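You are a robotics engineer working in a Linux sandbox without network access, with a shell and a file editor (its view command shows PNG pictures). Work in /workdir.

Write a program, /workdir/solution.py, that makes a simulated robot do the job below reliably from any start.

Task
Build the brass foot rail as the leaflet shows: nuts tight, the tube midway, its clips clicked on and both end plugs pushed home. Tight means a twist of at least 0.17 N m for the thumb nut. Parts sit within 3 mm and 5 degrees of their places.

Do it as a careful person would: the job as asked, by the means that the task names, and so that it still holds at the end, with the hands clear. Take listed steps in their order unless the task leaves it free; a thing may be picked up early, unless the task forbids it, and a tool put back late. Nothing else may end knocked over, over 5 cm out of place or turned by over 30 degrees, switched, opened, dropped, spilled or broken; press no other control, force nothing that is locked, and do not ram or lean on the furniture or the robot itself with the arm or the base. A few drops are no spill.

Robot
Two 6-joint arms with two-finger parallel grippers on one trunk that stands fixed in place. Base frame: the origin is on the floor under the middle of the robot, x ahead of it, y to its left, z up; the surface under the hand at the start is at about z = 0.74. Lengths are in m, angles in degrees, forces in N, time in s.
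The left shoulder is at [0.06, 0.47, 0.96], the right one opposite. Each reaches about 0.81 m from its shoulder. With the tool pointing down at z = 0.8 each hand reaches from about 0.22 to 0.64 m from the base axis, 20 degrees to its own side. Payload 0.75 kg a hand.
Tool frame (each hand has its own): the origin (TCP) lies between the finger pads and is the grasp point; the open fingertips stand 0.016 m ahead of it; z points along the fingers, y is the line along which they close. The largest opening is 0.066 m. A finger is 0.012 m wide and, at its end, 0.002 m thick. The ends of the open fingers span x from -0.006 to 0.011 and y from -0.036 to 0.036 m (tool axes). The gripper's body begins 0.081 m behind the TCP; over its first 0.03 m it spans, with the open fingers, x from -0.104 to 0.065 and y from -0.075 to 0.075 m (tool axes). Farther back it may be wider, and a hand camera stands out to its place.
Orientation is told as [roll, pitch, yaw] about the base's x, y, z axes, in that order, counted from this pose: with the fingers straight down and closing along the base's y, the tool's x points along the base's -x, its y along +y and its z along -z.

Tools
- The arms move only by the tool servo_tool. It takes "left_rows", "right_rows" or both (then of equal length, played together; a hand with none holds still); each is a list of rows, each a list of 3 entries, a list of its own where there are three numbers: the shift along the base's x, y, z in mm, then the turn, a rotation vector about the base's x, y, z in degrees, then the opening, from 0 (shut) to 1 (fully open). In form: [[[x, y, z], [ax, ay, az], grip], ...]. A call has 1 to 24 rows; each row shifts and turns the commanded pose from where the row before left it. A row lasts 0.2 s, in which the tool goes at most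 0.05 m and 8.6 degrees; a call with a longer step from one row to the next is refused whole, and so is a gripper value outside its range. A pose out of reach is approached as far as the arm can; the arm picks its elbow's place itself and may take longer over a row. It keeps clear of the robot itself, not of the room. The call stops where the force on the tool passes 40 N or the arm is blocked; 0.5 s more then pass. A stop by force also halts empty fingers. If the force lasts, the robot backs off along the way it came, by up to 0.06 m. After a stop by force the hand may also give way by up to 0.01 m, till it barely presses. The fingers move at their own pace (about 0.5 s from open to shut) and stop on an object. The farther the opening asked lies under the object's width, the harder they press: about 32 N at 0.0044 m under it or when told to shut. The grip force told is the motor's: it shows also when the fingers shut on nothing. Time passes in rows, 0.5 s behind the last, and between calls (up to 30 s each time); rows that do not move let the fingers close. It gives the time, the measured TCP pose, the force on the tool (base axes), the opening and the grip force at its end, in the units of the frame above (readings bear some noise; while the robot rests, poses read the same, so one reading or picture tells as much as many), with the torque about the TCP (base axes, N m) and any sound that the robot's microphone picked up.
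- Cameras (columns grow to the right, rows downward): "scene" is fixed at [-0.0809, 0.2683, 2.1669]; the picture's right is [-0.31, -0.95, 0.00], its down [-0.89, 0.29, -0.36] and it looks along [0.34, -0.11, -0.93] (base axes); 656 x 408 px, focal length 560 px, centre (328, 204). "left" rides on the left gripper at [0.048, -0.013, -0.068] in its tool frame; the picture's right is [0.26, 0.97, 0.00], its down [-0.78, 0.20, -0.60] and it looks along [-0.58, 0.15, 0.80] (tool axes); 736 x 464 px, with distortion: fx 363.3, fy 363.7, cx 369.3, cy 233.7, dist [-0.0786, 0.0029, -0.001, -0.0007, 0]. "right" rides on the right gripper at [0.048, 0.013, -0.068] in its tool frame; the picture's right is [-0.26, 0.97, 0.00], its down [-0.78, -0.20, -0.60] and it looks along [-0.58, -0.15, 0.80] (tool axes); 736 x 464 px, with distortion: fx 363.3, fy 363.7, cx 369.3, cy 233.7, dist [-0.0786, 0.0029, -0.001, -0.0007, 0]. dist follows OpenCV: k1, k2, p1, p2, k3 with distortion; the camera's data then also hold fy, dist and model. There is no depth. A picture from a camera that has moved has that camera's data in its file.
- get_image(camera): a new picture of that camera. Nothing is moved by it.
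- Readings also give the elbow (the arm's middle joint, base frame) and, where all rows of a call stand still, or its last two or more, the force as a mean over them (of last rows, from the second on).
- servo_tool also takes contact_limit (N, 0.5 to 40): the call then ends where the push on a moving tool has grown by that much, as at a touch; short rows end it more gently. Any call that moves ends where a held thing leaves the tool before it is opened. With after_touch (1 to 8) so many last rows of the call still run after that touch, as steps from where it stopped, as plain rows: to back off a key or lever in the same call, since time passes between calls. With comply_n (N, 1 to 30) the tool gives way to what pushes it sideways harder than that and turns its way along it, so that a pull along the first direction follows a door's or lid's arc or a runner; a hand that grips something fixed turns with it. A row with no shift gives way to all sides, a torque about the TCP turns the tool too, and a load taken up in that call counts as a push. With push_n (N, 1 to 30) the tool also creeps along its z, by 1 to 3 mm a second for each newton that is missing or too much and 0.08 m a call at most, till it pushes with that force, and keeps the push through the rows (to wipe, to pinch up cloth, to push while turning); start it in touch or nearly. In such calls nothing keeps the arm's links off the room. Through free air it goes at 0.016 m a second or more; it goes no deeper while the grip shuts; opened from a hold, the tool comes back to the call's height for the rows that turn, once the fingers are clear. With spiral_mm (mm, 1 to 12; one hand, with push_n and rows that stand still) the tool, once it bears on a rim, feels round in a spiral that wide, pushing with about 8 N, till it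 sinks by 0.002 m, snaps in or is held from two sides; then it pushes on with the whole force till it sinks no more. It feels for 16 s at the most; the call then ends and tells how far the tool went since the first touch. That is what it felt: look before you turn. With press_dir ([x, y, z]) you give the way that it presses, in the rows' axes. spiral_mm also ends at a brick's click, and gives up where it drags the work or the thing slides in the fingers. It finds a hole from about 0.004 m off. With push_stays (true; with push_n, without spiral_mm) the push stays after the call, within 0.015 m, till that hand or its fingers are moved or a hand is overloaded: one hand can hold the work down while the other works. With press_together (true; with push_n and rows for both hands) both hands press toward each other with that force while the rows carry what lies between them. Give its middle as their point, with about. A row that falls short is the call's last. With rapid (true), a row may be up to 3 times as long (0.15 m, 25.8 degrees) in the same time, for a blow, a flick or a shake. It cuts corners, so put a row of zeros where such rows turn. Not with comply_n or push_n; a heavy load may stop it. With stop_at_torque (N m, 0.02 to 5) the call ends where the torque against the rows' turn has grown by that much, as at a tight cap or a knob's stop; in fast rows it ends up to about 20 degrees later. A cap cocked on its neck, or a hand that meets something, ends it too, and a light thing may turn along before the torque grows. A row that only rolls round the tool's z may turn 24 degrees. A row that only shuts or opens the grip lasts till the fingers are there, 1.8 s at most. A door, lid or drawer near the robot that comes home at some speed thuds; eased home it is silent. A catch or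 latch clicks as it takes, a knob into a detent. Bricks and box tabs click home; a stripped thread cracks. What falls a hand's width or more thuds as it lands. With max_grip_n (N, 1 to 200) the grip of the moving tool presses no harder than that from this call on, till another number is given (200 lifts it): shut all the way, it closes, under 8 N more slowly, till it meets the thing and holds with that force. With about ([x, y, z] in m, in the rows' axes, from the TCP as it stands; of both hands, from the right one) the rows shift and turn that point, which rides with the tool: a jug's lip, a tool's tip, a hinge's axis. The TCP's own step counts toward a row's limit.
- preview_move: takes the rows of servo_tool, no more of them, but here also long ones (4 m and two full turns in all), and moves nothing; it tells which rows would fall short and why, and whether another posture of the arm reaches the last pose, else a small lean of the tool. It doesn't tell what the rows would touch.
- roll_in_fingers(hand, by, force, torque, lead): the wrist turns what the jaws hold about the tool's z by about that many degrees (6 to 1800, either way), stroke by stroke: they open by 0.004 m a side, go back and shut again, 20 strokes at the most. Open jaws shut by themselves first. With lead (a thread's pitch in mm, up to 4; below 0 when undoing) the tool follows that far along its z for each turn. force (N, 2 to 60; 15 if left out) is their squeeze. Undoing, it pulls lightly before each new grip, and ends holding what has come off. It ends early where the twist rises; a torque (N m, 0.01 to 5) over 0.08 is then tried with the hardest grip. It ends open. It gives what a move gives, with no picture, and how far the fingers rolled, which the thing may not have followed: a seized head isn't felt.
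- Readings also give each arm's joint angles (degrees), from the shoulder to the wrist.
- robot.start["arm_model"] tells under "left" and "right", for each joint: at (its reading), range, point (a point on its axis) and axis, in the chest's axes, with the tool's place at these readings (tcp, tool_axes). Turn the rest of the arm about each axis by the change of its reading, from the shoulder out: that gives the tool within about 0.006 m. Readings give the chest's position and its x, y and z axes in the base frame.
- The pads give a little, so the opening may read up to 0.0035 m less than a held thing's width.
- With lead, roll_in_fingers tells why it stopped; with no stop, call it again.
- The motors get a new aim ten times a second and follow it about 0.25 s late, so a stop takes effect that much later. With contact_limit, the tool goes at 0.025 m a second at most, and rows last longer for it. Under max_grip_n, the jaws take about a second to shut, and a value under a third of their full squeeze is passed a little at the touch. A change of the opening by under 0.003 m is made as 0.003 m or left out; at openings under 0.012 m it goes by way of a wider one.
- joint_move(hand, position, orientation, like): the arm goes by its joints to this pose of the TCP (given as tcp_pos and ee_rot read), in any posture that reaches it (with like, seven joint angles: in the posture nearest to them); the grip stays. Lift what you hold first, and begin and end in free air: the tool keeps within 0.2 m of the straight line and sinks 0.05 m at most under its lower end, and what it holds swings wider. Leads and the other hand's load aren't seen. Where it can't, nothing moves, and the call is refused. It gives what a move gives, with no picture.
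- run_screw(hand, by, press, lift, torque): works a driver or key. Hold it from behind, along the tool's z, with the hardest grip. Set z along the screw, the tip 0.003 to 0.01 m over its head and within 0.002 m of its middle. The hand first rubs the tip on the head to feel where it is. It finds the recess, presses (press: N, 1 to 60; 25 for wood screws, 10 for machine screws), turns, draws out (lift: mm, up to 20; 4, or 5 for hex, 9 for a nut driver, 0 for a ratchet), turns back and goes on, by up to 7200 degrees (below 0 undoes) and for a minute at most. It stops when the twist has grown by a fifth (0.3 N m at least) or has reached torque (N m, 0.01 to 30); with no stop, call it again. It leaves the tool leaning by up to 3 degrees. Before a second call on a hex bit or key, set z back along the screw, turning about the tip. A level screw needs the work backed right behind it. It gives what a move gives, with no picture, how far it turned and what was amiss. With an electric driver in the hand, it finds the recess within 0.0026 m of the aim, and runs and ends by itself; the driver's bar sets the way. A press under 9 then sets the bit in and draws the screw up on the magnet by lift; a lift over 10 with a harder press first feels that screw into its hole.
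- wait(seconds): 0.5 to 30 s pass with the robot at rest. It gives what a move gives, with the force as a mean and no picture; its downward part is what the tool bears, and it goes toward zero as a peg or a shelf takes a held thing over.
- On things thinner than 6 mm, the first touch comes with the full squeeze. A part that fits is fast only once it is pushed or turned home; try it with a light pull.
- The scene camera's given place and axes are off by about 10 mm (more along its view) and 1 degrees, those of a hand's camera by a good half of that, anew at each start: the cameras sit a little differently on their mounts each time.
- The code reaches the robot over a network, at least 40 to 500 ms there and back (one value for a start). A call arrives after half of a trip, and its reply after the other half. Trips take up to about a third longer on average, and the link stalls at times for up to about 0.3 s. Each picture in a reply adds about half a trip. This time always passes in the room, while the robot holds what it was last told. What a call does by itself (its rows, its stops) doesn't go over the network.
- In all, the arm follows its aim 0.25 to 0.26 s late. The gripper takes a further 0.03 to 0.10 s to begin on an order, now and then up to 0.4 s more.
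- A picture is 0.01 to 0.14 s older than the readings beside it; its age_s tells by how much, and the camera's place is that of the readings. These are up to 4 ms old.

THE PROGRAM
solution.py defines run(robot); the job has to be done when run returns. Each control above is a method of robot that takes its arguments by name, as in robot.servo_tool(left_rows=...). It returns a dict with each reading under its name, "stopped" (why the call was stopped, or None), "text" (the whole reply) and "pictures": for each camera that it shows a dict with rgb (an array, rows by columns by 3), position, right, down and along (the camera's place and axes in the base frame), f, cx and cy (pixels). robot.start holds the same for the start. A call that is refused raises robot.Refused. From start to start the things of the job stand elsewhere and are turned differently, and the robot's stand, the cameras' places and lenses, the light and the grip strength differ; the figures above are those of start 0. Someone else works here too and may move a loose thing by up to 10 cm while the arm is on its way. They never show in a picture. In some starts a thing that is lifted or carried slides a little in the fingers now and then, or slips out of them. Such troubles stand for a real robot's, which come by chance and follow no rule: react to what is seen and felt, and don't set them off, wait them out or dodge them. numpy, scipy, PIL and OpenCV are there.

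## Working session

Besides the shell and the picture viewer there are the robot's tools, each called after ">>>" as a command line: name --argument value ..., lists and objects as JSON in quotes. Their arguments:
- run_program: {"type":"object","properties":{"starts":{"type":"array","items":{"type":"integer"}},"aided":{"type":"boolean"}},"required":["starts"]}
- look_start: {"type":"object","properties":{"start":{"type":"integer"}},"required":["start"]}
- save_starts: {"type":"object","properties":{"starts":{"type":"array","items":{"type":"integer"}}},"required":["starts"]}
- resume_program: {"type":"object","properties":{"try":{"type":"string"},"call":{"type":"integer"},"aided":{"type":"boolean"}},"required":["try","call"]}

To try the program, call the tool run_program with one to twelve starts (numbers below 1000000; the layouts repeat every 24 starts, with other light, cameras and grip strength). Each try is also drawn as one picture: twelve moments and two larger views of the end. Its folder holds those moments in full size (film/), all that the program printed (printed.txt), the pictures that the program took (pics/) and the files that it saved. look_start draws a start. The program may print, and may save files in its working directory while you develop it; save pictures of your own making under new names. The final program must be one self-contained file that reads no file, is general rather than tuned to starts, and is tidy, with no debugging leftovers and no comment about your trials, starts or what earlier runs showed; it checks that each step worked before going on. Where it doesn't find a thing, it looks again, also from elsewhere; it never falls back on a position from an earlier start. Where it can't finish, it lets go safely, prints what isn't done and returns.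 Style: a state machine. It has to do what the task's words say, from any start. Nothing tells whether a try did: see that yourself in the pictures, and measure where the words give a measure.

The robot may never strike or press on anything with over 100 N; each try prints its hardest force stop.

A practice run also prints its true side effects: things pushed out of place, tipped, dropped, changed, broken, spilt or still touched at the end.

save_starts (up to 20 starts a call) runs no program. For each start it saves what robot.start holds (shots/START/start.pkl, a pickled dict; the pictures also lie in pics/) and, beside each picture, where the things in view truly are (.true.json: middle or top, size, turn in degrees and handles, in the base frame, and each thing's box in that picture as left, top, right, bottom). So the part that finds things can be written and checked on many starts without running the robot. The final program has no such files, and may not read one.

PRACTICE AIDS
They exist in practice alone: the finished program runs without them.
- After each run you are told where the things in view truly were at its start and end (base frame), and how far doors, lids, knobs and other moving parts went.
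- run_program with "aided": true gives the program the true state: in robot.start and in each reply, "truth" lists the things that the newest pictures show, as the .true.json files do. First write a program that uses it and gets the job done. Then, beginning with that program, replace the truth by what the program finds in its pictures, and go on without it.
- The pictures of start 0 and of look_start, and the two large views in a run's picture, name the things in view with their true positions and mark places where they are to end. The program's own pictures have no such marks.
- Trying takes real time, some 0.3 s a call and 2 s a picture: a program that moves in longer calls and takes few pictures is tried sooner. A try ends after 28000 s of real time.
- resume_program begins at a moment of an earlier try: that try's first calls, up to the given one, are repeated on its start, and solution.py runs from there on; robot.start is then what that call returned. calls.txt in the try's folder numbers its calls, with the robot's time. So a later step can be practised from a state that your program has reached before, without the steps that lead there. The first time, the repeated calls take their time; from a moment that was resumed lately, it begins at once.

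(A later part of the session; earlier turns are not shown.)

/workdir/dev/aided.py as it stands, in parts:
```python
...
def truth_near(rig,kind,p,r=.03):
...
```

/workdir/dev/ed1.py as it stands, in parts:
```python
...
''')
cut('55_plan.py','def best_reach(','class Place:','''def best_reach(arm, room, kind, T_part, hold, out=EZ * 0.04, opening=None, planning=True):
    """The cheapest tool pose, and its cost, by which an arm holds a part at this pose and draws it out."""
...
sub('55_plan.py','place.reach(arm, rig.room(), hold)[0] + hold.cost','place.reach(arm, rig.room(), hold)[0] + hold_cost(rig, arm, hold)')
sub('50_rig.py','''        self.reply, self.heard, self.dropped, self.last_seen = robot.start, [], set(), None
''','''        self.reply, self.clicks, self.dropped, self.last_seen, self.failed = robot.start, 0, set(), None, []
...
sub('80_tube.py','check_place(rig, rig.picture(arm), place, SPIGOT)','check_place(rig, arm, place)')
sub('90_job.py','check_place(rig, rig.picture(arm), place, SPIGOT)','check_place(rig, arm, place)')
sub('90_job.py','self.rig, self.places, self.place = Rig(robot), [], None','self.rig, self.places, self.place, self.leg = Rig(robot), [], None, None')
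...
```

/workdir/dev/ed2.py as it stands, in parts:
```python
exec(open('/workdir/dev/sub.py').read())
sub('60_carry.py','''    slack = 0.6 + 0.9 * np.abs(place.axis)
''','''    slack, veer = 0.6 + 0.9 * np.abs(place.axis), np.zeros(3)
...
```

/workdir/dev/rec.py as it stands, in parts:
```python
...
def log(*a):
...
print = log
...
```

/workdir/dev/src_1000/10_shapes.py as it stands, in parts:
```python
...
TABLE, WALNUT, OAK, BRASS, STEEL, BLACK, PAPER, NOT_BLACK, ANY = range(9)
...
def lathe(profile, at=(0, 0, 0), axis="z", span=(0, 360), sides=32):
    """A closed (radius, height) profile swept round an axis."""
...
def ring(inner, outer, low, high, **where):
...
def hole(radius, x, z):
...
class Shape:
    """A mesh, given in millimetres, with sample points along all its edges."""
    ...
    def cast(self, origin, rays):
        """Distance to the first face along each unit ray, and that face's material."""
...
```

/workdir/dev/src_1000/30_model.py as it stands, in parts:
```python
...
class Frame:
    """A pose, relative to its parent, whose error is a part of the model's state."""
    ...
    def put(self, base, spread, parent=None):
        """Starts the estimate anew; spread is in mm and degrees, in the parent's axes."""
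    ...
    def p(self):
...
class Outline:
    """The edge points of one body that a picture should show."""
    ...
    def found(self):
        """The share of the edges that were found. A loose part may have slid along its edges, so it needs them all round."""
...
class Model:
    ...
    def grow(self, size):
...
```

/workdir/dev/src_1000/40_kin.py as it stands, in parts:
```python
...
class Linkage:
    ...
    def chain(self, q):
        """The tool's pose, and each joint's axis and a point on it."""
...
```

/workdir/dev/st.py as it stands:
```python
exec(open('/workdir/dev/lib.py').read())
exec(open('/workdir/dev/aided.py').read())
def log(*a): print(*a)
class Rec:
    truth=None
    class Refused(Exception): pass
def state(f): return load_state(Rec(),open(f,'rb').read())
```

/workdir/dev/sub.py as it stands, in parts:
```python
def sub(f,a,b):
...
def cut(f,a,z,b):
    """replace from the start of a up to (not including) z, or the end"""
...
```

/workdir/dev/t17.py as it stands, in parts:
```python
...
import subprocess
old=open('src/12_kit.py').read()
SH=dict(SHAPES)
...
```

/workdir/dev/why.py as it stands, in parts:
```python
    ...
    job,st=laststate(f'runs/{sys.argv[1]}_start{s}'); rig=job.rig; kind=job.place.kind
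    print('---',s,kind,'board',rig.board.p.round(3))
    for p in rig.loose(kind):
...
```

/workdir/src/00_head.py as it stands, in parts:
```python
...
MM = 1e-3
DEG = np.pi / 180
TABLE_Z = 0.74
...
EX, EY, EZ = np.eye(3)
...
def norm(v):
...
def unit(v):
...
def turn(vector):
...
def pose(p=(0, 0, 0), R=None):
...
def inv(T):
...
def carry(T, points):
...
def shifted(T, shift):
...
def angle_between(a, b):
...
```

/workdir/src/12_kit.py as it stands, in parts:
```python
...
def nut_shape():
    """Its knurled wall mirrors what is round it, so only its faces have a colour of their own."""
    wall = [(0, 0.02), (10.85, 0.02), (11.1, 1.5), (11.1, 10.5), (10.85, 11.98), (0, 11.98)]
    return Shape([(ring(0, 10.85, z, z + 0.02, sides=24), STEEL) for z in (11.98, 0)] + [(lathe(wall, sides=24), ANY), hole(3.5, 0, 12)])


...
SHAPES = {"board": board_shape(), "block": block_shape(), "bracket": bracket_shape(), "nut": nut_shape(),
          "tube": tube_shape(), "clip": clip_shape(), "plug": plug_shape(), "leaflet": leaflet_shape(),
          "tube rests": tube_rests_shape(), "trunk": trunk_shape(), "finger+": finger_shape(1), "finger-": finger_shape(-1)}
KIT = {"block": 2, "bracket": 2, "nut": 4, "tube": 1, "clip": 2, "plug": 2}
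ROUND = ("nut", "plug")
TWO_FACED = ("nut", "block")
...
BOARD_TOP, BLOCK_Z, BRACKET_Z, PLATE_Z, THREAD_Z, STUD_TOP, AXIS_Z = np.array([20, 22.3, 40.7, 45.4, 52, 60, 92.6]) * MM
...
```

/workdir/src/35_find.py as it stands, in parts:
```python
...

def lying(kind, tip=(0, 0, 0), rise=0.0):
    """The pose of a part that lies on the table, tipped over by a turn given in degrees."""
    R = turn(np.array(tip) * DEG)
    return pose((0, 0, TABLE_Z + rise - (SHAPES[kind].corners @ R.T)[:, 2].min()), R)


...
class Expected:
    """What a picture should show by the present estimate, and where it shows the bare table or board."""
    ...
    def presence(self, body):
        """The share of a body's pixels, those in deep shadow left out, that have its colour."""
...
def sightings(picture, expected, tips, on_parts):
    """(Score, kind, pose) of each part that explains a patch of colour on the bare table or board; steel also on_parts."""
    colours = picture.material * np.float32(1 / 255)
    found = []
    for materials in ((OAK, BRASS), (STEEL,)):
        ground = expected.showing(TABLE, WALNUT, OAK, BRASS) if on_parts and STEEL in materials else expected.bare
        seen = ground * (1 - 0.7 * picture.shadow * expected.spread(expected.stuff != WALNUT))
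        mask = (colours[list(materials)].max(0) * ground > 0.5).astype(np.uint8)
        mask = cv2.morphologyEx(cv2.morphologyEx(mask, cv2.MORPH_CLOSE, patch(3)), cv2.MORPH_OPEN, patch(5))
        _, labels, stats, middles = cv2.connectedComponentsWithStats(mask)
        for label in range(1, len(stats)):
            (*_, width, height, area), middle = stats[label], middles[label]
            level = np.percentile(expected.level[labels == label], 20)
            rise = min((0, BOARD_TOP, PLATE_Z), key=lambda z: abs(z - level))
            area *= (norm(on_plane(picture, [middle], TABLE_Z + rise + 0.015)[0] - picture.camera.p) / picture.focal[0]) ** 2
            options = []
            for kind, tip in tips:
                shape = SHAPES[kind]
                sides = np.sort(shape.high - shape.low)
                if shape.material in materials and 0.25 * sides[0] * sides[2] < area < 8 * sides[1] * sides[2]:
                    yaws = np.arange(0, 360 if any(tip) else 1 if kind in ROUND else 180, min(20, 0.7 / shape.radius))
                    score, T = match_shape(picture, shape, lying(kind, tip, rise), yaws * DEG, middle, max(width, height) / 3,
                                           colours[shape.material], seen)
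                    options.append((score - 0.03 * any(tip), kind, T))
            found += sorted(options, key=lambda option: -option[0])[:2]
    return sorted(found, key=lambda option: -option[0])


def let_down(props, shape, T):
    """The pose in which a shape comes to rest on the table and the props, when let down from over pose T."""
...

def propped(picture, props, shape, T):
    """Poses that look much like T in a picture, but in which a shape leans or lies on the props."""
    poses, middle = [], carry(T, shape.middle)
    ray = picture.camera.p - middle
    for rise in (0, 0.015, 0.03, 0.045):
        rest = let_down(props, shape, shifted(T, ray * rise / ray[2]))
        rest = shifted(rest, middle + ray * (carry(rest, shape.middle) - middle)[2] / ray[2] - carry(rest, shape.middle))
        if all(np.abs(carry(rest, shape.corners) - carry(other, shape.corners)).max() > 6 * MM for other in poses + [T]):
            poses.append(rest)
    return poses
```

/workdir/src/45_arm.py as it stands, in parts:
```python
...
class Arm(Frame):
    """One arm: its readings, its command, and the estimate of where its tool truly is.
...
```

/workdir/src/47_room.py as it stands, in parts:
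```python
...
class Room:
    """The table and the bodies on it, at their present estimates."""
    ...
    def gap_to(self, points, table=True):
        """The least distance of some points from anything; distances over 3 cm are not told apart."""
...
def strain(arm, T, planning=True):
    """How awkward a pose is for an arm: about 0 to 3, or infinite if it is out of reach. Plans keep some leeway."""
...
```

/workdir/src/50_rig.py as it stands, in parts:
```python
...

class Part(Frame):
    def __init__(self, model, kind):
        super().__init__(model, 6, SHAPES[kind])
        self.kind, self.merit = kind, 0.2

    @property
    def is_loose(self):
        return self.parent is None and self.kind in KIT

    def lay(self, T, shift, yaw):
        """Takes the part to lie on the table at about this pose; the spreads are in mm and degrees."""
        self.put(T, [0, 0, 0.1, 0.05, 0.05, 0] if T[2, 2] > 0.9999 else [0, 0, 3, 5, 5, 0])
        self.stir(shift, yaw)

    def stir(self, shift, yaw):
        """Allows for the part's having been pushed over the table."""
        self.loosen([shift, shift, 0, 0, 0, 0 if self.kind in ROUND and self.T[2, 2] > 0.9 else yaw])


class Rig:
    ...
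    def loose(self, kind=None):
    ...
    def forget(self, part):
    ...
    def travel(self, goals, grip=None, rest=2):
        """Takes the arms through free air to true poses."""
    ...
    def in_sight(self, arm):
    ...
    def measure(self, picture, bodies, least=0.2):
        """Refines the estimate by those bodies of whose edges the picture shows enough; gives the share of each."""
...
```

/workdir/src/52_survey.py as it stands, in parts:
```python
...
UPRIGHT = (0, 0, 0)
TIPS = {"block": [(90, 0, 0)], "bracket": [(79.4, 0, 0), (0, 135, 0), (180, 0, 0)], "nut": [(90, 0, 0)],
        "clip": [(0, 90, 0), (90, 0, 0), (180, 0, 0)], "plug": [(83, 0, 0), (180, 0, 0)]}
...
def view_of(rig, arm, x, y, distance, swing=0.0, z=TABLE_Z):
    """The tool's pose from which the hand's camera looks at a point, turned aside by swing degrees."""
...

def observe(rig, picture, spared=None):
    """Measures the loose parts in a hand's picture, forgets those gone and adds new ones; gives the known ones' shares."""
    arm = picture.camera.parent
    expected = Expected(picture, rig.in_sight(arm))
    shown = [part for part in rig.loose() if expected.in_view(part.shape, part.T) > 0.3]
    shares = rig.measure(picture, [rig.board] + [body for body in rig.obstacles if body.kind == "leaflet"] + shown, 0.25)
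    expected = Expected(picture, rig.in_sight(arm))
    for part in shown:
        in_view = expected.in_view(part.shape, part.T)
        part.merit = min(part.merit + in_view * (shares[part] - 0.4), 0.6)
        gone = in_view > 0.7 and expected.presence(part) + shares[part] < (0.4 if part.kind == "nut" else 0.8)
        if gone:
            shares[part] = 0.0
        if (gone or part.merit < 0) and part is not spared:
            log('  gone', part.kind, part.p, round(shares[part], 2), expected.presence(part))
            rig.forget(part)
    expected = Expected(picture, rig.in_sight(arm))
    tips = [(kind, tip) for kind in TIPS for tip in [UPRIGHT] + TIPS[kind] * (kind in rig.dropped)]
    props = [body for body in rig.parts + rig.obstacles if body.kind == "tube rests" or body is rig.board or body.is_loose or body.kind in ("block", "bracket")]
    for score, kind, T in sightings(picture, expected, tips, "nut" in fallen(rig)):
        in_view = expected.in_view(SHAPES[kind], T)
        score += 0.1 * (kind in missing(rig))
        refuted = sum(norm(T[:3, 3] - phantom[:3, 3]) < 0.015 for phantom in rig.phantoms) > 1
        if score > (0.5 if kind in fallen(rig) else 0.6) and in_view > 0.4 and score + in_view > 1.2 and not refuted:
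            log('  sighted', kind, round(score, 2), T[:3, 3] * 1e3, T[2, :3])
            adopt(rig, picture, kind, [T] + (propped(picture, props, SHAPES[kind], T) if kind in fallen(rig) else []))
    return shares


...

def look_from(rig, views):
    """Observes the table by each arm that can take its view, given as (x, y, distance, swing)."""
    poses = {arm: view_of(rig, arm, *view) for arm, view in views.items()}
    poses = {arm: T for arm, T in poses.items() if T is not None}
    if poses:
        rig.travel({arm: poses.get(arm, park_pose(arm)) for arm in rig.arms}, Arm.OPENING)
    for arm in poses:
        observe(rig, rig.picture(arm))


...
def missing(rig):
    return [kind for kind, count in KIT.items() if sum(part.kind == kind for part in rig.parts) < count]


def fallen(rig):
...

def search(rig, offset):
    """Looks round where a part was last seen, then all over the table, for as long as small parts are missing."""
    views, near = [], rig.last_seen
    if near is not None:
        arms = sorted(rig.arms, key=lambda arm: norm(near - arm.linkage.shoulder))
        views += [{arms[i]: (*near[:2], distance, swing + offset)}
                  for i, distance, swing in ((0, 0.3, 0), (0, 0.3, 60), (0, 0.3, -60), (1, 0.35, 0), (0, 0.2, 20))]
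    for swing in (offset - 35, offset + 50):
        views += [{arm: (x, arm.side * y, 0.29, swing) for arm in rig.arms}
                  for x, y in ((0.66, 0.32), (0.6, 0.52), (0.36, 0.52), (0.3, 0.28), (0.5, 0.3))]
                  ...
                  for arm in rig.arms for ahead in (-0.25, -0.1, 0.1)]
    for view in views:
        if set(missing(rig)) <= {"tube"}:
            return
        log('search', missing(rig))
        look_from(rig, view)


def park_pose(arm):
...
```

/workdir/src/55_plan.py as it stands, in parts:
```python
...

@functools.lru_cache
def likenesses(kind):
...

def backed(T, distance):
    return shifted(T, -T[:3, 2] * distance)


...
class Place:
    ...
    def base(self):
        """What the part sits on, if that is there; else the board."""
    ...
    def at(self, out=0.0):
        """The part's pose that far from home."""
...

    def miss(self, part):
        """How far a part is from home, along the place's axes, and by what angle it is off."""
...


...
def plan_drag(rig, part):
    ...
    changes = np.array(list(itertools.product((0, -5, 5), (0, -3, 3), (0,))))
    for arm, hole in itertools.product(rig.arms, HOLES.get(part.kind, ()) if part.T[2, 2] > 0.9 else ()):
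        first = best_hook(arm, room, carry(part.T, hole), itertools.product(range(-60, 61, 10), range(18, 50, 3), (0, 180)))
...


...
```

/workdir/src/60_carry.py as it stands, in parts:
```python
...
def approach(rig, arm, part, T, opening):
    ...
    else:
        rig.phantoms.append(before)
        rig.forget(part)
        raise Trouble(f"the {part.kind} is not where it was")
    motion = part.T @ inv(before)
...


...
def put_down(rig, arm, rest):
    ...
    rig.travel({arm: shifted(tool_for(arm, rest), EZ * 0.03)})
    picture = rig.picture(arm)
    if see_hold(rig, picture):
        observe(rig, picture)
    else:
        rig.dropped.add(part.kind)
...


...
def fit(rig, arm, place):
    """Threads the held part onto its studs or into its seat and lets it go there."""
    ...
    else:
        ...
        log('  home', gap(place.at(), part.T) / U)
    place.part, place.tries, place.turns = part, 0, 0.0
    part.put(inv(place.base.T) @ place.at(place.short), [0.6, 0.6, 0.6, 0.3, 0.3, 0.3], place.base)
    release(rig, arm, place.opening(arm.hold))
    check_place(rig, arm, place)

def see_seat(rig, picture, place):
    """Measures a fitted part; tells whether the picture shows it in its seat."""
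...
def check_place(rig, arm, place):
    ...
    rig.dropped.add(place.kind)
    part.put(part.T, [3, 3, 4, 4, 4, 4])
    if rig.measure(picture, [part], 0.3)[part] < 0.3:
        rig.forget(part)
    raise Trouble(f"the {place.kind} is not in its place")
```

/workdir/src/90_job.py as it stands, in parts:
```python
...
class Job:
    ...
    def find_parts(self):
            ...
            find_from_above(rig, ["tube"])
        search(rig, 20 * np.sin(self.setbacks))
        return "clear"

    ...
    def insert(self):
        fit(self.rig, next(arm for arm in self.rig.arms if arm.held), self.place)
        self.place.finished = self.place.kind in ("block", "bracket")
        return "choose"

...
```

```bash
cd /workdir && sh() { echo "--- $1"; grep -E "^DROP|^SKIP|^[a-z_]+: |  new $2|sighted $2|gone $2|approach $2|^search" runs/035_start$1/log.txt | sed '/^SKIP/q' | tail -$3 | cut -c1-110 | uniq -c | sed 's/^ *//' ; }; sh 22 nut 300 | grep -v search | tail -22; sh 9 nut 130 | head -24;  sh 17 nut 200 | grep -v search | tail -16; sh 21 clip 200 | grep -v search | tail -12; grep -E "plug" runs/035_start11/log.txt | cut -c1-150 | head
```

```text
1   approach nut left 0.68 [ 0.26  0.01 -0.    0.    0.    0.  ]
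1 DROP nut after 0.103 at [-0.12  0.16  0.09] None
1 insert: the nut slipped out of the fingers
1   sighted nut 1.03 [395.3  245.91 740.  ] [0. 0. 1.]
1   new nut 0.81 [395.   245.31 740.  ] [0. 0. 1.] [([0.392, 0.243, 0.746], -179.0, 0, [0.74, 0.752])]
1   sighted nut 0.69 [390.49 242.71 751.1 ] [0. 1. 0.]
1   approach nut left 0.66 [ 0.86  1.65  0.   -0.01  0.   -0.  ]
1   approach nut left 0.65 [-0.15 -0.83  0.01  0.01  0.   -0.  ]
1 DROP nut after 0.086 at [-0.26  0.12  0.09] None
1 insert: the nut slipped out of the fingers
1   sighted nut 1.03 [260.59 190.37 740.  ] [0. 0. 1.]
1   new nut 0.83 [260.29 189.82 740.  ] [0. 0. 1.] [([0.257, 0.188, 0.746], 45.0, 0, [0.74, 0.752])]
1   sighted nut 0.69 [256.44 191.11 751.1 ] [0. 1. 0.]
1   sighted nut 0.68 [498.34 158.07 796.5 ] [0. 1. 0.]
1   new nut 0.57 [493.62 158.08 795.94] [-0.    1.    0.04] []
1   sighted nut 0.67 [510.28 178.48 785.4 ] [0. 0. 1.]
1   approach nut left 0.33 [-0.51  2.49  3.84  1.6   2.59  7.2 ]
1 fetch: the fingers missed the nut
1   sighted nut 0.61 [206.56 130.57 751.1 ] [0. 1. 0.]
1   approach nut left 0.69 [ 0.58  0.33  0.02  0.   -0.   -0.  ]
6 fetch: no nut can be picked up
1 SKIP nut [([0.51, -0.015, 0.798], -106.0, 0, [0.792, 0.804]), ([0.51, -0.115, 0.798], 80.0, 0, [0.792, 0.804])
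--- 9
1   sighted nut 0.92 [330.89 -60.25 740.  ] [0. 0. 1.]
1   new nut 0.65 [331.48 -58.13 740.  ] [0. 0. 1.] [([0.333, -0.052, 0.746], 180.0, 0, [0.74, 0.752]), ([0.386, 
1   sighted nut 0.81 [384.59 -53.34 740.  ] [0. 0. 1.]
1   new nut 0.75 [385.16 -51.88 740.  ] [ 0. -0.  1.] [([0.333, -0.052, 0.746], 180.0, 0, [0.74, 0.752]), ([0.38
1   sighted nut 0.87 [ 524.14 -356.29  740.  ] [0. 0. 1.]
1   new nut 0.79 [ 523.1  -355.02  740.  ] [0. 0. 1.] [([0.527, -0.344, 0.746], -105.0, 0, [0.74, 0.752])]
1   sighted nut 0.85 [ 283.27 -251.73  740.  ] [0. 0. 1.]
1   sighted nut 0.78 [ 748.97 -204.78  740.  ] [0. 0. 1.]
1   sighted nut 0.75 [ 286.77 -281.17  740.  ] [0. 0. 1.]
1   sighted nut 0.75 [ 323.46 -322.94  740.  ] [0. 0. 1.]
1   sighted nut 0.65 [231.34   4.64 740.  ] [0. 0. 1.]
1   sighted nut 0.64 [ 749.39 -205.61  740.  ] [0. 0. 1.]
4 search ['nut']
1   sighted nut 0.62 [229.18   0.54 740.  ] [0. 0. 1.]
1   new nut 0.53 [229.46  10.27 740.  ] [ 0. -0.  1.] [([0.229, 0.016, 0.746], -89.0, 0, [0.74, 0.752])]
1 DROP block after 0.119 at [-0.02  0.42  0.14] None
1 insert: the block slipped out of the fingers
1 search ['block']
1 DROP block after 0.05 at [-0.09  0.26  0.06] None
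1 fetch: the block slipped out of the fingers
1 search ['block']
1   sighted nut 0.71 [ 635.17 -197.09  740.  ] [0. 0. 1.]
1 DROP bracket after 0.221 at [-0.04 -0.19  0.12] None
1   new nut 0.83 [520.19 480.41 740.  ] [-0.  0.  1.] [([0.509, 0.483, 0.746], -55.0, 0, [0.74, 0.752])]
1   sighted nut 0.68 [517.19 487.67 751.1 ] [0. 1. 0.]
1   approach nut left 0.67 [ 0.15  0.81 -0.02  0.   -0.01 -0.  ]
1   approach nut left 0.75 [-0.73 -0.35  0.01  0.   -0.01 -0.  ]
1 DROP nut after 0.112 at [-0.14  0.18  0.12] thud
1 insert: the nut slipped out of the fingers
1   sighted nut 0.92 [375.71 257.36 740.  ] [0. 0. 1.]
1   new nut 0.79 [375.78 257.46 740.  ] [0. 0. 1.] [([0.365, 0.259, 0.746], 12.0, 0, [0.74, 0.752])]
1   sighted nut 0.69 [370.49 253.91 751.1 ] [0. 1. 0.]
1   approach nut left 0.7 [-0.39  0.22  0.01 -0.    0.    0.  ]
1   sighted nut 0.74 [714.25 -72.2  740.  ] [0. 0. 1.]
1   sighted nut 0.6 [706.33 -70.61 751.1 ] [0. 1. 0.]
1   approach nut right 0.33 [ 1.93 -0.62 -7.45 -2.75  2.68  2.09]
1 fetch: the hand does not get to where it is sent
5 fetch: no nut can be picked up
1 SKIP nut [([0.51, -0.115, 0.798], -168.0, 0, [0.792, 0.804]), ([0.51, 0.155, 0.798], -110.0, 0, [0.792, 0.804]
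1   sighted clip 0.97 [549.25 453.03 740.  ] [0. 0. 1.]
1   new clip 0.73 [548.66 454.35 739.99] [0. 0. 1.] [([0.547, 0.454, 0.757], -12.0, 0, [0.74, 0.774])]
1   sighted clip 0.74 [551.39 452.08 774.3 ] [ 0.  0. -1.]
1   approach clip left 0.76 [-0.3   0.13 -0.01  0.    0.01 -0.32]
1   approach clip right 0.66 [-0.82  0.97  0.04  0.    0.01 -0.48]
1   approach clip left 0.69 [-0.24 -0.31 -0.02  0.01  0.01 -0.13]
1 DROP clip after 0.104 at [-0.15  0.1   0.13] None
1 insert: the clip slipped out of the fingers
1   sighted clip 0.86 [344.38 166.18 751.8 ] [-1.  0.  0.]
1   new clip 0.65 [343.04 166.99 751.65] [-1.    0.03  0.06] [([0.325, 0.166, 0.752], -166.0, 90, [0.74, 0.764])
5 fetch: no clip can be picked up
1 SKIP clip [([0.325, 0.166, 0.752], -166.0, 90, [0.74, 0.764]), ([0.509, -0.066, 0.84], -90.0, 0, [0.823, 0.858
  sighted plug 0.73 [493.51 382.66 740.  ] [0. 0. 1.]
  sighted plug 1.04 [ 536.27 -183.36  740.  ] [0. 0. 1.]
  new plug 0.76 [ 537.65 -185.13  739.97] [ 0. -0.  1.] [([0.538, -0.199, 0.762], 5.0, 0, [0.74, 0.785])]
  sighted plug 0.79 [419.69 371.39 740.  ] [0. 0. 1.]
  sighted plug 0.86 [644.87 -88.24 740.  ] [0. 0. 1.]
  new plug 0.62 [645.61 -87.84 739.99] [0. 0. 1.] [([0.642, -0.101, 0.762], -43.0, 0, [0.74, 0.785])]
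  sighted plug 0.66 [ 366.7  -141.52  740.  ] [0. 0. 1.]
  sighted plug 0.83 [ 343.16 -130.8   740.  ] [0. 0. 1.]
  new plug 0.54 [ 342.44 -131.75  740.  ] [-0.  0.  1.] []
  gone plug [ 0.34 -0.13  0.74] 0.0 0.4114905
```

```bash
cd /workdir && python3 - <<'E'
s=open('dev/why.py').read()
s=s.replace("    print('---'","    for q in [q for q in rig.obstacles if q.kind==kind]: rig.obstacles.remove(q); rig.parts.append(q)\n    print('---'")
open('dev/why.py','w').write(s)
E
OMP_NUM_THREADS=1 python3 dev/why.py 035 21 22 20 9 1 7 6 12 17 2>&1 | sed 's/np.float64//g' | grep -v takers; grep -n "plug" runs/035_start11/log.txt | tail -5 | cut -c1-150
```

```text
--- 21 clip board [0.51 0.07 0.74]
   [343. 167. 752.] [-1.   -0.08  0.06] merit 0.25 [(-1, 'tube rests'), (30, 'block')] 0 []
--- 22 nut board [0.52 0.07 0.74]
   [441. -68. 752.] [0.83 0.55 0.01] merit 0.17 [(4, 'board'), (30, 'block')] 0 []
--- 20 nut board [0.52 0.07 0.74]
   [565. 243. 768.] [ 0.52  0.15 -0.84] merit 0.18 [(-7, 'board'), (13, 'block')] 0 []
--- 9 nut board [0.46 0.01 0.74]
   [427. -68. 772.] [ 0.99 -0.09 -0.08] merit 0.31 [(-4, 'block'), (-1, 'board')] 0 []
--- 1 nut board [ 0.51 -0.14  0.74]
   [389. -25. 740.] [0. 0. 1.] merit 0.60 [(21, 'tube rests'), (30, 'block')] 13 [('l', -12, 22, 0.1), ('l', 12, 22, 0.2), ('r', -24, 22, (0.4)), ('r', 24, 22, 0.4)]
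   [514. -49. 786.] [-0.01 -0.    1.  ] merit 0.37 [(-2, 'board'), (0, 'bracket')] 0 []
--- 7 nut board [ 0.58 -0.08  0.74]
   [555.  50. 789.] [0.48 0.55 0.69] merit 0.05 [(-9, 'bracket'), (2, 'block')] 0 []
--- 6 nut board [0.57 0.02 0.74]
   [ 663. -136.  753.] [ 0.61 -0.79 -0.1 ] merit 0.08 [(30, 'block'), (30, 'block')] 0 []
--- 12 nut board [ 0.51 -0.13  0.74]
   [ 376. -262.  740.] [-0.  0.  1.] merit 0.60 [(3, 'tube rests'), (22, 'tube')] 3 [('r', 12, 22, (1.8)), ('r', 0, 22, (2.0)), ('r', -12, 22, (2.1))]
   [496. -32. 788.] [ 0.71 -0.64  0.31] merit 0.08 [(-3, 'block'), (-2, 'bracket')] 0 []
--- 17 nut board [0.52 0.07 0.74]
   [ 618. -226.  743.] [ 0.95  0.28 -0.11] merit 0.02 [(30, 'block'), (30, 'block')] 0 []
164:  sighted plug 0.71 [ 411.16 -557.54  740.  ] [0. 0. 1.]
204:  sighted plug 0.73 [ 347.54 -220.    740.  ] [0. 0. 1.]
205:  new plug 0.45 [ 346.52 -217.63  740.  ] [ 0. -0.  1.] []
206:  sighted plug 0.71 [ 336.51 -487.44  740.  ] [0. 0. 1.]
247:not done: bracket, nut, nut, nut, nut, tube, clip, clip, plug, plug
```

```bash
cd /workdir && grep -n "def hole" -A4 src/10_shapes.py; grep -n "^class Shape" -A62 src/10_shapes.py; grep -n "def thin_out" -A3 src/*.py; grep -n "^def ring" -A6 src/10_shapes.py
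```

```text
36:def hole(radius, x, z):
37-    return ring(0, radius, z - 0.02, z + 0.02, at=(x, 0, 0), sides=20), ANY
38-
39-
40-def thin_out(points, cell):
53:class Shape:
54-    """A mesh, given in millimetres, with sample points along all its edges."""
55-
56-    def __init__(self, pieces, step=1.01, exact_above=-np.inf):
57-        triangles, stuff, samples = [], [], []
58-        for faces, material in pieces:
59-            edges = {}
60-            for face in faces:
61-                area = np.cross(face, np.roll(face, -1, 0)).sum(0)
62-                if norm(area) < 1e-6:
63-                    continue
64-                for i in range(1, len(face) - 1):
65-                    if norm(np.cross(face[i] - face[0], face[i + 1] - face[0])) > 1e-6:
66-                        triangles.append(face[[0, i, i + 1]])
67-                        stuff.append(material)
68-                for a, b in zip(face, np.roll(face, -1, 0)):
69-                    key = tuple(sorted([tuple(a.round(4)), tuple(b.round(4))]))
70-                    edges.setdefault(key, []).append(unit(area))
71-            for (a, b), normals in edges.items():
72-                a, b = np.array(a), np.array(b)
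73-                if len(normals) != 2 or norm(b - a) < 0.3 or normals[0] @ normals[1] > 0.9999:
74-                    continue
75-                count = max(1, round(norm(b - a) / step))
76-                samples += [np.r_[(a + (b - a) * (i + 0.5) / count) * MM, unit(b - a),
77-                                  normals[0], normals[1], material] for i in range(count)]
78-        self.triangles = np.array(triangles) * MM
79-        self.stuff, self.material = np.array(stuff), pieces[0][1]
80-        samples = np.array(samples)
81-        self.points, self.tangents, self.side_a, self.side_b = np.split(samples[:, :12], 4, 1)
82-        self.point_stuff = samples[:, 12].astype(int)
83-        self.sharp = (self.side_a * self.side_b).sum(1) < 0.75
84-        self.exact = self.points[:, 2] > exact_above * MM
85-        self.corners = np.unique(self.triangles.reshape(-1, 3).round(6), axis=0)
86-        self.low, self.high = self.corners.min(0), self.corners.max(0)
87-        self.middle = (self.low + self.high) / 2
88-        self.radius = norm(self.high - self.low) / 2
89-        self.solids = [solid_round(np.vstack(faces) * MM) for faces, _ in pieces if np.ptp(np.vstack(faces)[:, 2]) > 0.1]
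90-        self.hull = thin_out(np.r_[self.corners, self.points], 5 * MM)
91-
92-    def distance(self, points):
93-        """How far points in the shape's frame are from the boxes and cylinders round its pieces."""
94-        least = np.full(len(points), np.inf)
95-        for middle, half, axis in self.solids:
96-            out = np.abs(points - middle) - half
97-            if axis is not None:
98-                across = [i for i in range(3) if i != axis]
99-                out = np.c_[out[:, axis], np.hypot(*(points - middle)[:, across].T) - half[across[0]]]
100-            least = np.minimum(least, np.sqrt((np.maximum(out, 0) ** 2).sum(1)) + np.minimum(out.max(1), 0))
101-        return least
102-
103-    def cast(self, origin, rays):
104-        """Distance to the first face along each unit ray, and that face's material."""
105-        depth, stuff = np.full(len(rays), np.inf), np.full(len(rays), ANY)
106-        to_middle = self.middle - origin
107-        near = np.flatnonzero(to_middle @ to_middle - (rays @ to_middle) ** 2 < self.radius ** 2)
108-        a, b, c = np.moveaxis(self.triangles - origin, 1, 0)
109-        normal = np.cross(b - a, c - a)
110-        front = np.flatnonzero((normal * a).sum(1) < 0)
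111-        if len(near) and len(front):
112-            a, b, c, normal = a[front], b[front], c[front], normal[front]
113-            d = rays[near]
114-            i, j = np.nonzero((d @ np.cross(a, b).T <= 0) & (d @ np.cross(b, c).T <= 0)
115-                              & (d @ np.cross(c, a).T <= 0))
src/10_shapes.py:40:def thin_out(points, cell):
src/10_shapes.py-41-    return points[np.unique(points // cell, axis=0, return_index=True)[1]]
src/10_shapes.py-42-
src/10_shapes.py-43-
32:def ring(inner, outer, low, high, **where):
33-    return lathe([(inner, low), (outer, low), (outer, high), (inner, high)], **where)
34-
35-
36-def hole(radius, x, z):
37-    return ring(0, radius, z - 0.02, z + 0.02, at=(x, 0, 0), sides=20), ANY
38-
```

```bash
cd /workdir && cp -r src dev/src_1100 && python3 - <<'E'
exec(open('dev/sub.py').read())
sub('12_kit.py','''    return Shape([(ring(0, 10.85, z, z + 0.02, sides=24), STEEL) for z in (11.98, 0)] + [(lathe(wall, sides=24), ANY), hole(3.5, 0, 12)])''',
'''    return Shape([(ring(0, 10.85, z, z + 0.02, sides=24), STEEL) for z in (11.98, 0)]
                 + [(lathe(wall, sides=24), ANY), hole(3.5, 0, 12), hole(3.5, 0, 0)])''')
sub('35_find.py','''    """(Score, kind, pose) of each part that explains a patch of colour on the bare table or board; steel also on_parts."""''',
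'''    """For each patch of colour on the bare table or board (steel also on_parts), the (score, kind, pose) that may explain it."""''')
sub('35_find.py','min((0, BOARD_TOP, PLATE_Z), key','min(LEVELS, key')
sub('35_find.py','''def lying(kind''','''LEVELS = (0, BLOCK_Z, PLATE_Z)


def lying(kind''')
sub('35_find.py','''            found += sorted(options, key=lambda option: -option[0])[:2]
    return sorted(found, key=lambda option: -option[0])
''','''            found.append(sorted(options, key=lambda option: -option[0]))
    return sorted(filter(None, found), key=lambda options: -options[0][0])
''')
cut('35_find.py','def propped(',None,'''def propped(picture, props, shape, T):
    """Poses that look much like T in a picture, but in which a shape lies at another level or leans on the props."""
    middle = carry(T, shape.middle)
    ray = (picture.camera.p - middle) / (picture.camera.p - middle)[2]
    level = shifted(T, ray * (TABLE_Z - carry(T, shape.corners)[:, 2].min()))
    poses = [shifted(level, ray * rise) for rise in LEVELS]
    for rise in (0.01, 0.025, 0.04, 0.055, 0.075):
        rest = let_down(props, shape, shifted(level, ray * rise))
        away = carry(rest, shape.middle) - middle
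        if norm(ray * away[2] - away) < 0.008:
            poses.append(shifted(rest, ray * away[2] - away))
    return poses


@functools.lru_cache
def likenesses(kind):
    """The turns that leave a part looking as it was."""
    flips = [np.eye(4), pose(EZ * SHAPES[kind].high[2], turn(EX * np.pi))] if kind in TWO_FACED else [np.eye(4)]
    return [pose(R=turn(EZ * a * DEG)) @ flip for a in range(0, 360, 15 if kind in ROUND else 180) for flip in flips]


def apart(kind, A, B):
    """How far a part at pose A is, at the most, from looking as it does at pose B."""
    points = SHAPES[kind].corners[::7]
    return min(np.linalg.norm(carry(A @ like, points) - carry(B, points), axis=1).max() for like in likenesses(kind))
''')
cut('55_plan.py','@functools.lru_cache','def backed(','')

sub('50_rig.py','''class Part(Frame):
    def __init__(self, model, kind):
        super().__init__(model, 6, SHAPES[kind])
        self.kind, self.merit = kind, 0.2
''','''class Part(Frame):
    """A thing on the table. Its merit grows and wanes with how well the pictures bear it out."""

    def __init__(self, model, kind):
        super().__init__(model, 6, SHAPES[kind])
        self.kind, self.merit, self.sure = kind, 0.2, True

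    @property
    def stands_on_table(self):
        return self.T[2, 2] > 0.99 and self.p[2] < TABLE_Z + 3 * MM
''')
sub('50_rig.py','''        """Takes the part to lie on the table at about this pose; the spreads are in mm and degrees."""
        self.put(T, [0, 0, 0.1, 0.05, 0.05, 0] if T[2, 2] > 0.9999 else [0, 0, 3, 5, 5, 0])
''','''        """Takes the part to lie at about this pose; the spreads are in mm and degrees."""
        rise, tilt = (3, 5) if T[2, 2] < 0.9999 else (0.1, 0.05) if T[2, 3] < TABLE_Z + MM else (2, 0.5)
        self.put(T, [0, 0, rise, tilt, tilt, 0])
''')

cut('52_survey.py','def observe(','def look_from(','''def check_parts(rig, picture, spared=None):
    """Measures the loose parts in a hand's picture and forgets those that are gone; gives the shares of their edges found."""
    arm = picture.camera.parent
    expected = Expected(picture, rig.in_sight(arm))
    shown = [part for part in rig.loose() if expected.in_view(part.shape, part.T) > 0.3]
    shares = rig.measure(picture, [rig.board] + [body for body in rig.obstacles if body.kind == "leaflet"] + shown, 0.25)
    expected = Expected(picture, rig.in_sight(arm))
    for part in shown:
        in_view = expected.in_view(part.shape, part.T)
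        part.merit = min(part.merit + in_view * (shares[part] - 0.4), 0.6)
        part.sure = part.sure or part.merit > 0.2 and part.stands_on_table
        gone = in_view > 0.7 and expected.presence(part) + shares[part] < (0.4 if part.kind == "nut" else 0.8)
        if gone:
            shares[part] = 0.0
        if (gone or part.merit < 0) and part is not spared:
            log('  gone', part.kind, part.p, round(shares[part], 2), expected.presence(part))
            rig.forget(part)
    return shares


def strange_patches(rig, picture):
    """For each patch in a hand's picture that no known thing explains, the likely (score, kind, pose) of a part there."""
    expected, lost = Expected(picture, rig.in_sight(picture.camera.parent)), fallen(rig)
    tips = [(kind, tip) for kind in TIPS for tip in [UPRIGHT] + TIPS[kind] * (kind in lost)]

    def likely(score, kind, T):
        score, in_view = score + 0.1 * (kind in missing(rig)), expected.in_view(SHAPES[kind], T)
        return score > (0.5 if kind in lost else 0.6) and in_view > 0.4 and score + in_view > 1.2

    for options in sightings(picture, expected, tips, "nut" in lost):
        if any(likely(*option) for option in options):
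            yield options if options[0][1] == "nut" else [option for option in options if likely(*option)][:3]


def observe(rig, picture, spared=None):
    """Checks the known parts in a hand's picture and adds new ones; gives the known ones' shares."""
    shares = check_parts(rig, picture, spared)
    for options in strange_patches(rig, picture):
        options = [(0.3 * score, kind, T) for score, kind, T in options
                   if can_lie(rig, kind, T) and all(norm(carry(T, SHAPES[kind].middle) - spot) > 0.02 for spot in rig.phantoms)]
        part = adopt(rig, [picture], options, 0.4)
        if part is not None:
            wanted = sum(other.kind == part.kind and other.sure for other in rig.parts) <= KIT[part.kind]
            part.sure = part.merit > 0.2 and part.stands_on_table
            if not (part.sure or wanted):
                rig.forget(part)
    return shares


def can_lie(rig, kind, T):
    """Whether a part at pose T would be borne by something, and lie in nothing else."""
    shape, room = SHAPES[kind], Room([body for body in rig.parts if body.sure])
    core = np.concatenate([np.linspace(middle - half / 2, middle + half / 2, 5) for middle, half, _ in shape.solids])
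    return room.gap_to(carry(T, core), False) > -MM and rig.room().gap_to(carry(T, shape.hull)) < 6 * MM


def adopt(rig, pictures, options, least):
    """Adds and gives the part, of some (credit, kind, pose), that the pictures' edges bear out best, if well enough."""
    model, trials = rig.model, []
    model.spare.append(model.grow(6))
    x, P = model.x, model.P

    def add(kind, T):
        model.x, model.P = x.copy(), P.copy()
        part = Part(model, kind)
        rig.parts.append(part)
        part.lay(T, 8, 8)
        bodies = rig.in_sight(pictures[0].camera.parent)
        shares = model.fit([(picture, part) for picture in pictures], bodies)
        if len(pictures) > 1:
            counts = np.array([len(Outline(picture, part, bodies, 4).points) for picture in pictures]) + 1
            if len(options) > 1: log('    option', kind, T[:3, 3] * 1e3, T[:3, 2], np.array(shares), counts, '->', part.p * 1e3, part.T[:3, 2])
            shares = [np.average(shares + [0.2], weights=np.r_[counts, counts.max() / 2])]
        part.merit = shares[0] - 0.4
        return part

    for credit, kind, T in options:
        part = add(kind, T)
        trials += [(part.merit + credit, kind, T)] * bool(part.merit + 0.4 > least)
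        rig.forget(part)
    model.x, model.P = x, P
    part = add(*max(trials, key=lambda trial: trial[0])[1:]) if trials else None
    if part: log('  new', part.kind, len(pictures), round(part.merit + .4, 2), carry(part.T, part.shape.middle) * 1e3, part.T[:3, 2], truth_near(rig, part.kind, part.p, .06))
    return part


def close_views(rig, spot):
    """Up to three (arm, tool pose) from which a camera sees a spot from near by, each from another side."""
    options, chosen = [], []
    for arm, swing, distance in itertools.product(rig.arms, range(-150, 151, 30), (0.17, 0.23)):
        T = view_of(rig, arm, *spot[:2], distance, swing, spot[2])
        if T is not None:
            eye = (T @ arm.mount)[:3, 3]
            if cast(rig.parts + rig.obstacles, eye, unit(spot - eye)[None])[0][0] > norm(spot - eye) - 0.012:
                options.append((strain(arm, T) + 12 * distance, arm, T, spot - eye))

    def cost(option):
        return option[0] + sum(5 * np.exp(-angle_between(option[3], other[3]) / 0.35) + 0.3 * (option[1] is not other[1])
                               for other in chosen)

    while options and len(chosen) < 3:
        chosen.append(options.pop(int(np.argmin([cost(option) for option in options]))))
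    return sorted((option[1:3] for option in chosen), key=lambda view: view[0].side)


def examine(rig, kind, T, seats):
    """Looks from several sides at where a part seemed to lie, and adds it if one pose explains all the pictures."""
    shape, pictures = SHAPES[kind], []
    spot = carry(T, shape.middle)
    props = [body for body in rig.parts + rig.obstacles if body.kind not in ("leaflet", "trunk")
             and (body.is_loose or body.kind not in ("tube", "clip", "plug"))]
    poses = [T]
    for arm, view in close_views(rig, spot):
        rig.travel({arm: view, rig.other(arm): park_pose(rig.other(arm))}, Arm.OPENING)
        picture = rig.picture(arm)
        check_parts(rig, picture)
        for _, other, T in itertools.chain(*strange_patches(rig, picture)):
            if other == kind and norm(carry(T, shape.middle) - spot) < 0.035 + shape.radius:
                poses += propped(picture, props, shape, T)
        picture.camera, T = Frame(rig.model), picture.camera.T
        picture.camera.put(T, [0.7] * 3 + [0.1] * 3)
        pictures.append(picture)
    options = [(0.03, kind, T) for other, T in seats if other == kind and norm(T[:3, 3] - spot) < 0.035 + shape.radius]
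    for T in poses:
        if can_lie(rig, kind, T) and all(apart(kind, T, option[2]) > 5 * MM for option in options):
            options.append((0.03 * (T[2, 2] > 0.9999), kind, T))
    log('  examine', kind, spot * 1e3, len(pictures), 'pictures', len(options), 'options', truth_near(rig, kind, spot, .07))
    if not pictures or adopt(rig, pictures, options[:60], 0.42) is None:
        rig.phantoms.append(spot)
    rig.model.spare += [picture.camera.index for picture in pictures]


def clear_doubts(rig, seats):
    """Examines the parts that aren't sure, the likeliest first, for as long as their kind is missing."""
    doubtful = sorted((part for part in rig.loose() if not part.sure), key=lambda part: -part.merit)
    guesses = [(part.kind, part.T) for part in doubtful]
    for part in doubtful:
        rig.forget(part)
    for kind, T in guesses:
        if kind in missing(rig):
            examine(rig, kind, T, seats)


''')
sub('52_survey.py','sum(part.kind == kind for part in rig.parts) < count','sum(part.kind == kind and part.sure for part in rig.parts) < count')
sub('52_survey.py','''def search(rig, offset):
    """Looks round where a part was last seen, then all over the table, for as long as small parts are missing."""
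    views, near = [], rig.last_seen
''','''def search(rig, offset, seats):
    """Looks round where a part was last seen, then all over the table, for as long as small parts are missing.

    The seats are the (kind, pose) of the empty places, into which a part may have dropped.
    """
    views, near, rig.phantoms = [], rig.last_seen, []
''')
sub('52_survey.py','''    for view in views:
        if set(missing(rig)) <= {"tube"}:
            return
        log('search', missing(rig))
        look_from(rig, view)
''','''    clear_doubts(rig, seats)
    for view in views:
        if set(missing(rig)) <= {"tube"}:
            return
        log('search', missing(rig))
        look_from(rig, view)
        clear_doubts(rig, seats)
    rig.dropped.update(missing(rig))
''')
sub('60_carry.py','''        rig.phantoms.append(before)
        rig.forget(part)
''','''        part.sure = False
''')
sub('60_carry.py','''    place.part, place.tries, place.turns = part, 0, 0.0
    part.put(inv(place.base.T) @ place.at(place.short), [0.6, 0.6, 0.6, 0.3, 0.3, 0.3], place.base)
''','''    place.fill(part)
''')
sub('60_carry.py','''    part.put(part.T, [3, 3, 4, 4, 4, 4])
    if rig.measure(picture, [part], 0.3)[part] < 0.3:
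        rig.forget(part)
''','''    part.put(part.T, [3, 3, 4, 4, 4, 4])
    part.sure = False
''')
sub('60_carry.py','''    picture = rig.picture(arm)
    if see_seat(rig, picture, place):
        return place.miss(part)[0][2]
''','''    if see_seat(rig, rig.picture(arm), place):
        return place.miss(part)[0][2]
''')
sub('60_carry.py','''        picture = rig.picture(arm)
        if see_seat(rig, picture, place):
            rig.travel''','''        if see_seat(rig, rig.picture(arm), place):
            rig.travel''')
sub('55_plan.py','''    def miss(self, part):''','''    def fill(self, part):
        self.part, self.tries, self.turns, self.finished = part, 0, 0.0, self.kind in ("block", "bracket")
        part.put(inv(self.base.T) @ self.at(self.short), [0.6, 0.6, 0.6, 0.3, 0.3, 0.3], self.base)

    def miss(self, part):''')
sub('55_plan.py','if part.T[2, 2] > 0.9 else ()):','if part.stands_on_table else ()):')
sub('90_job.py','''        search(rig, 20 * np.sin(self.setbacks))
''','''        empty = [(place, place.at(0.7 * place.short)) for place in self.places if place.part is None]
        search(rig, 20 * np.sin(self.setbacks), [(place.kind, T) for place, T in empty])
        for place, T in empty:
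            for part in [part for part in rig.loose(place.kind) if apart(place.kind, part.T, T) < 6 * MM][:1]:
                place.fill(part)
''')
sub('90_job.py','''        self.place.finished = self.place.kind in ("block", "bracket")
''','')
E
python3 dev/lint.py 2>&1 | tail
```

```text
unused local arm in plan_turning
unused local fall in let_go
unused local clip in press_clip
unused local room in press_clip
unused local stances in press_clip
unused local room in plug_pushers
unused local found in find_board
undefined STATE in begin
unused globals ['_time']
unknown attrs {'reshape'}
```

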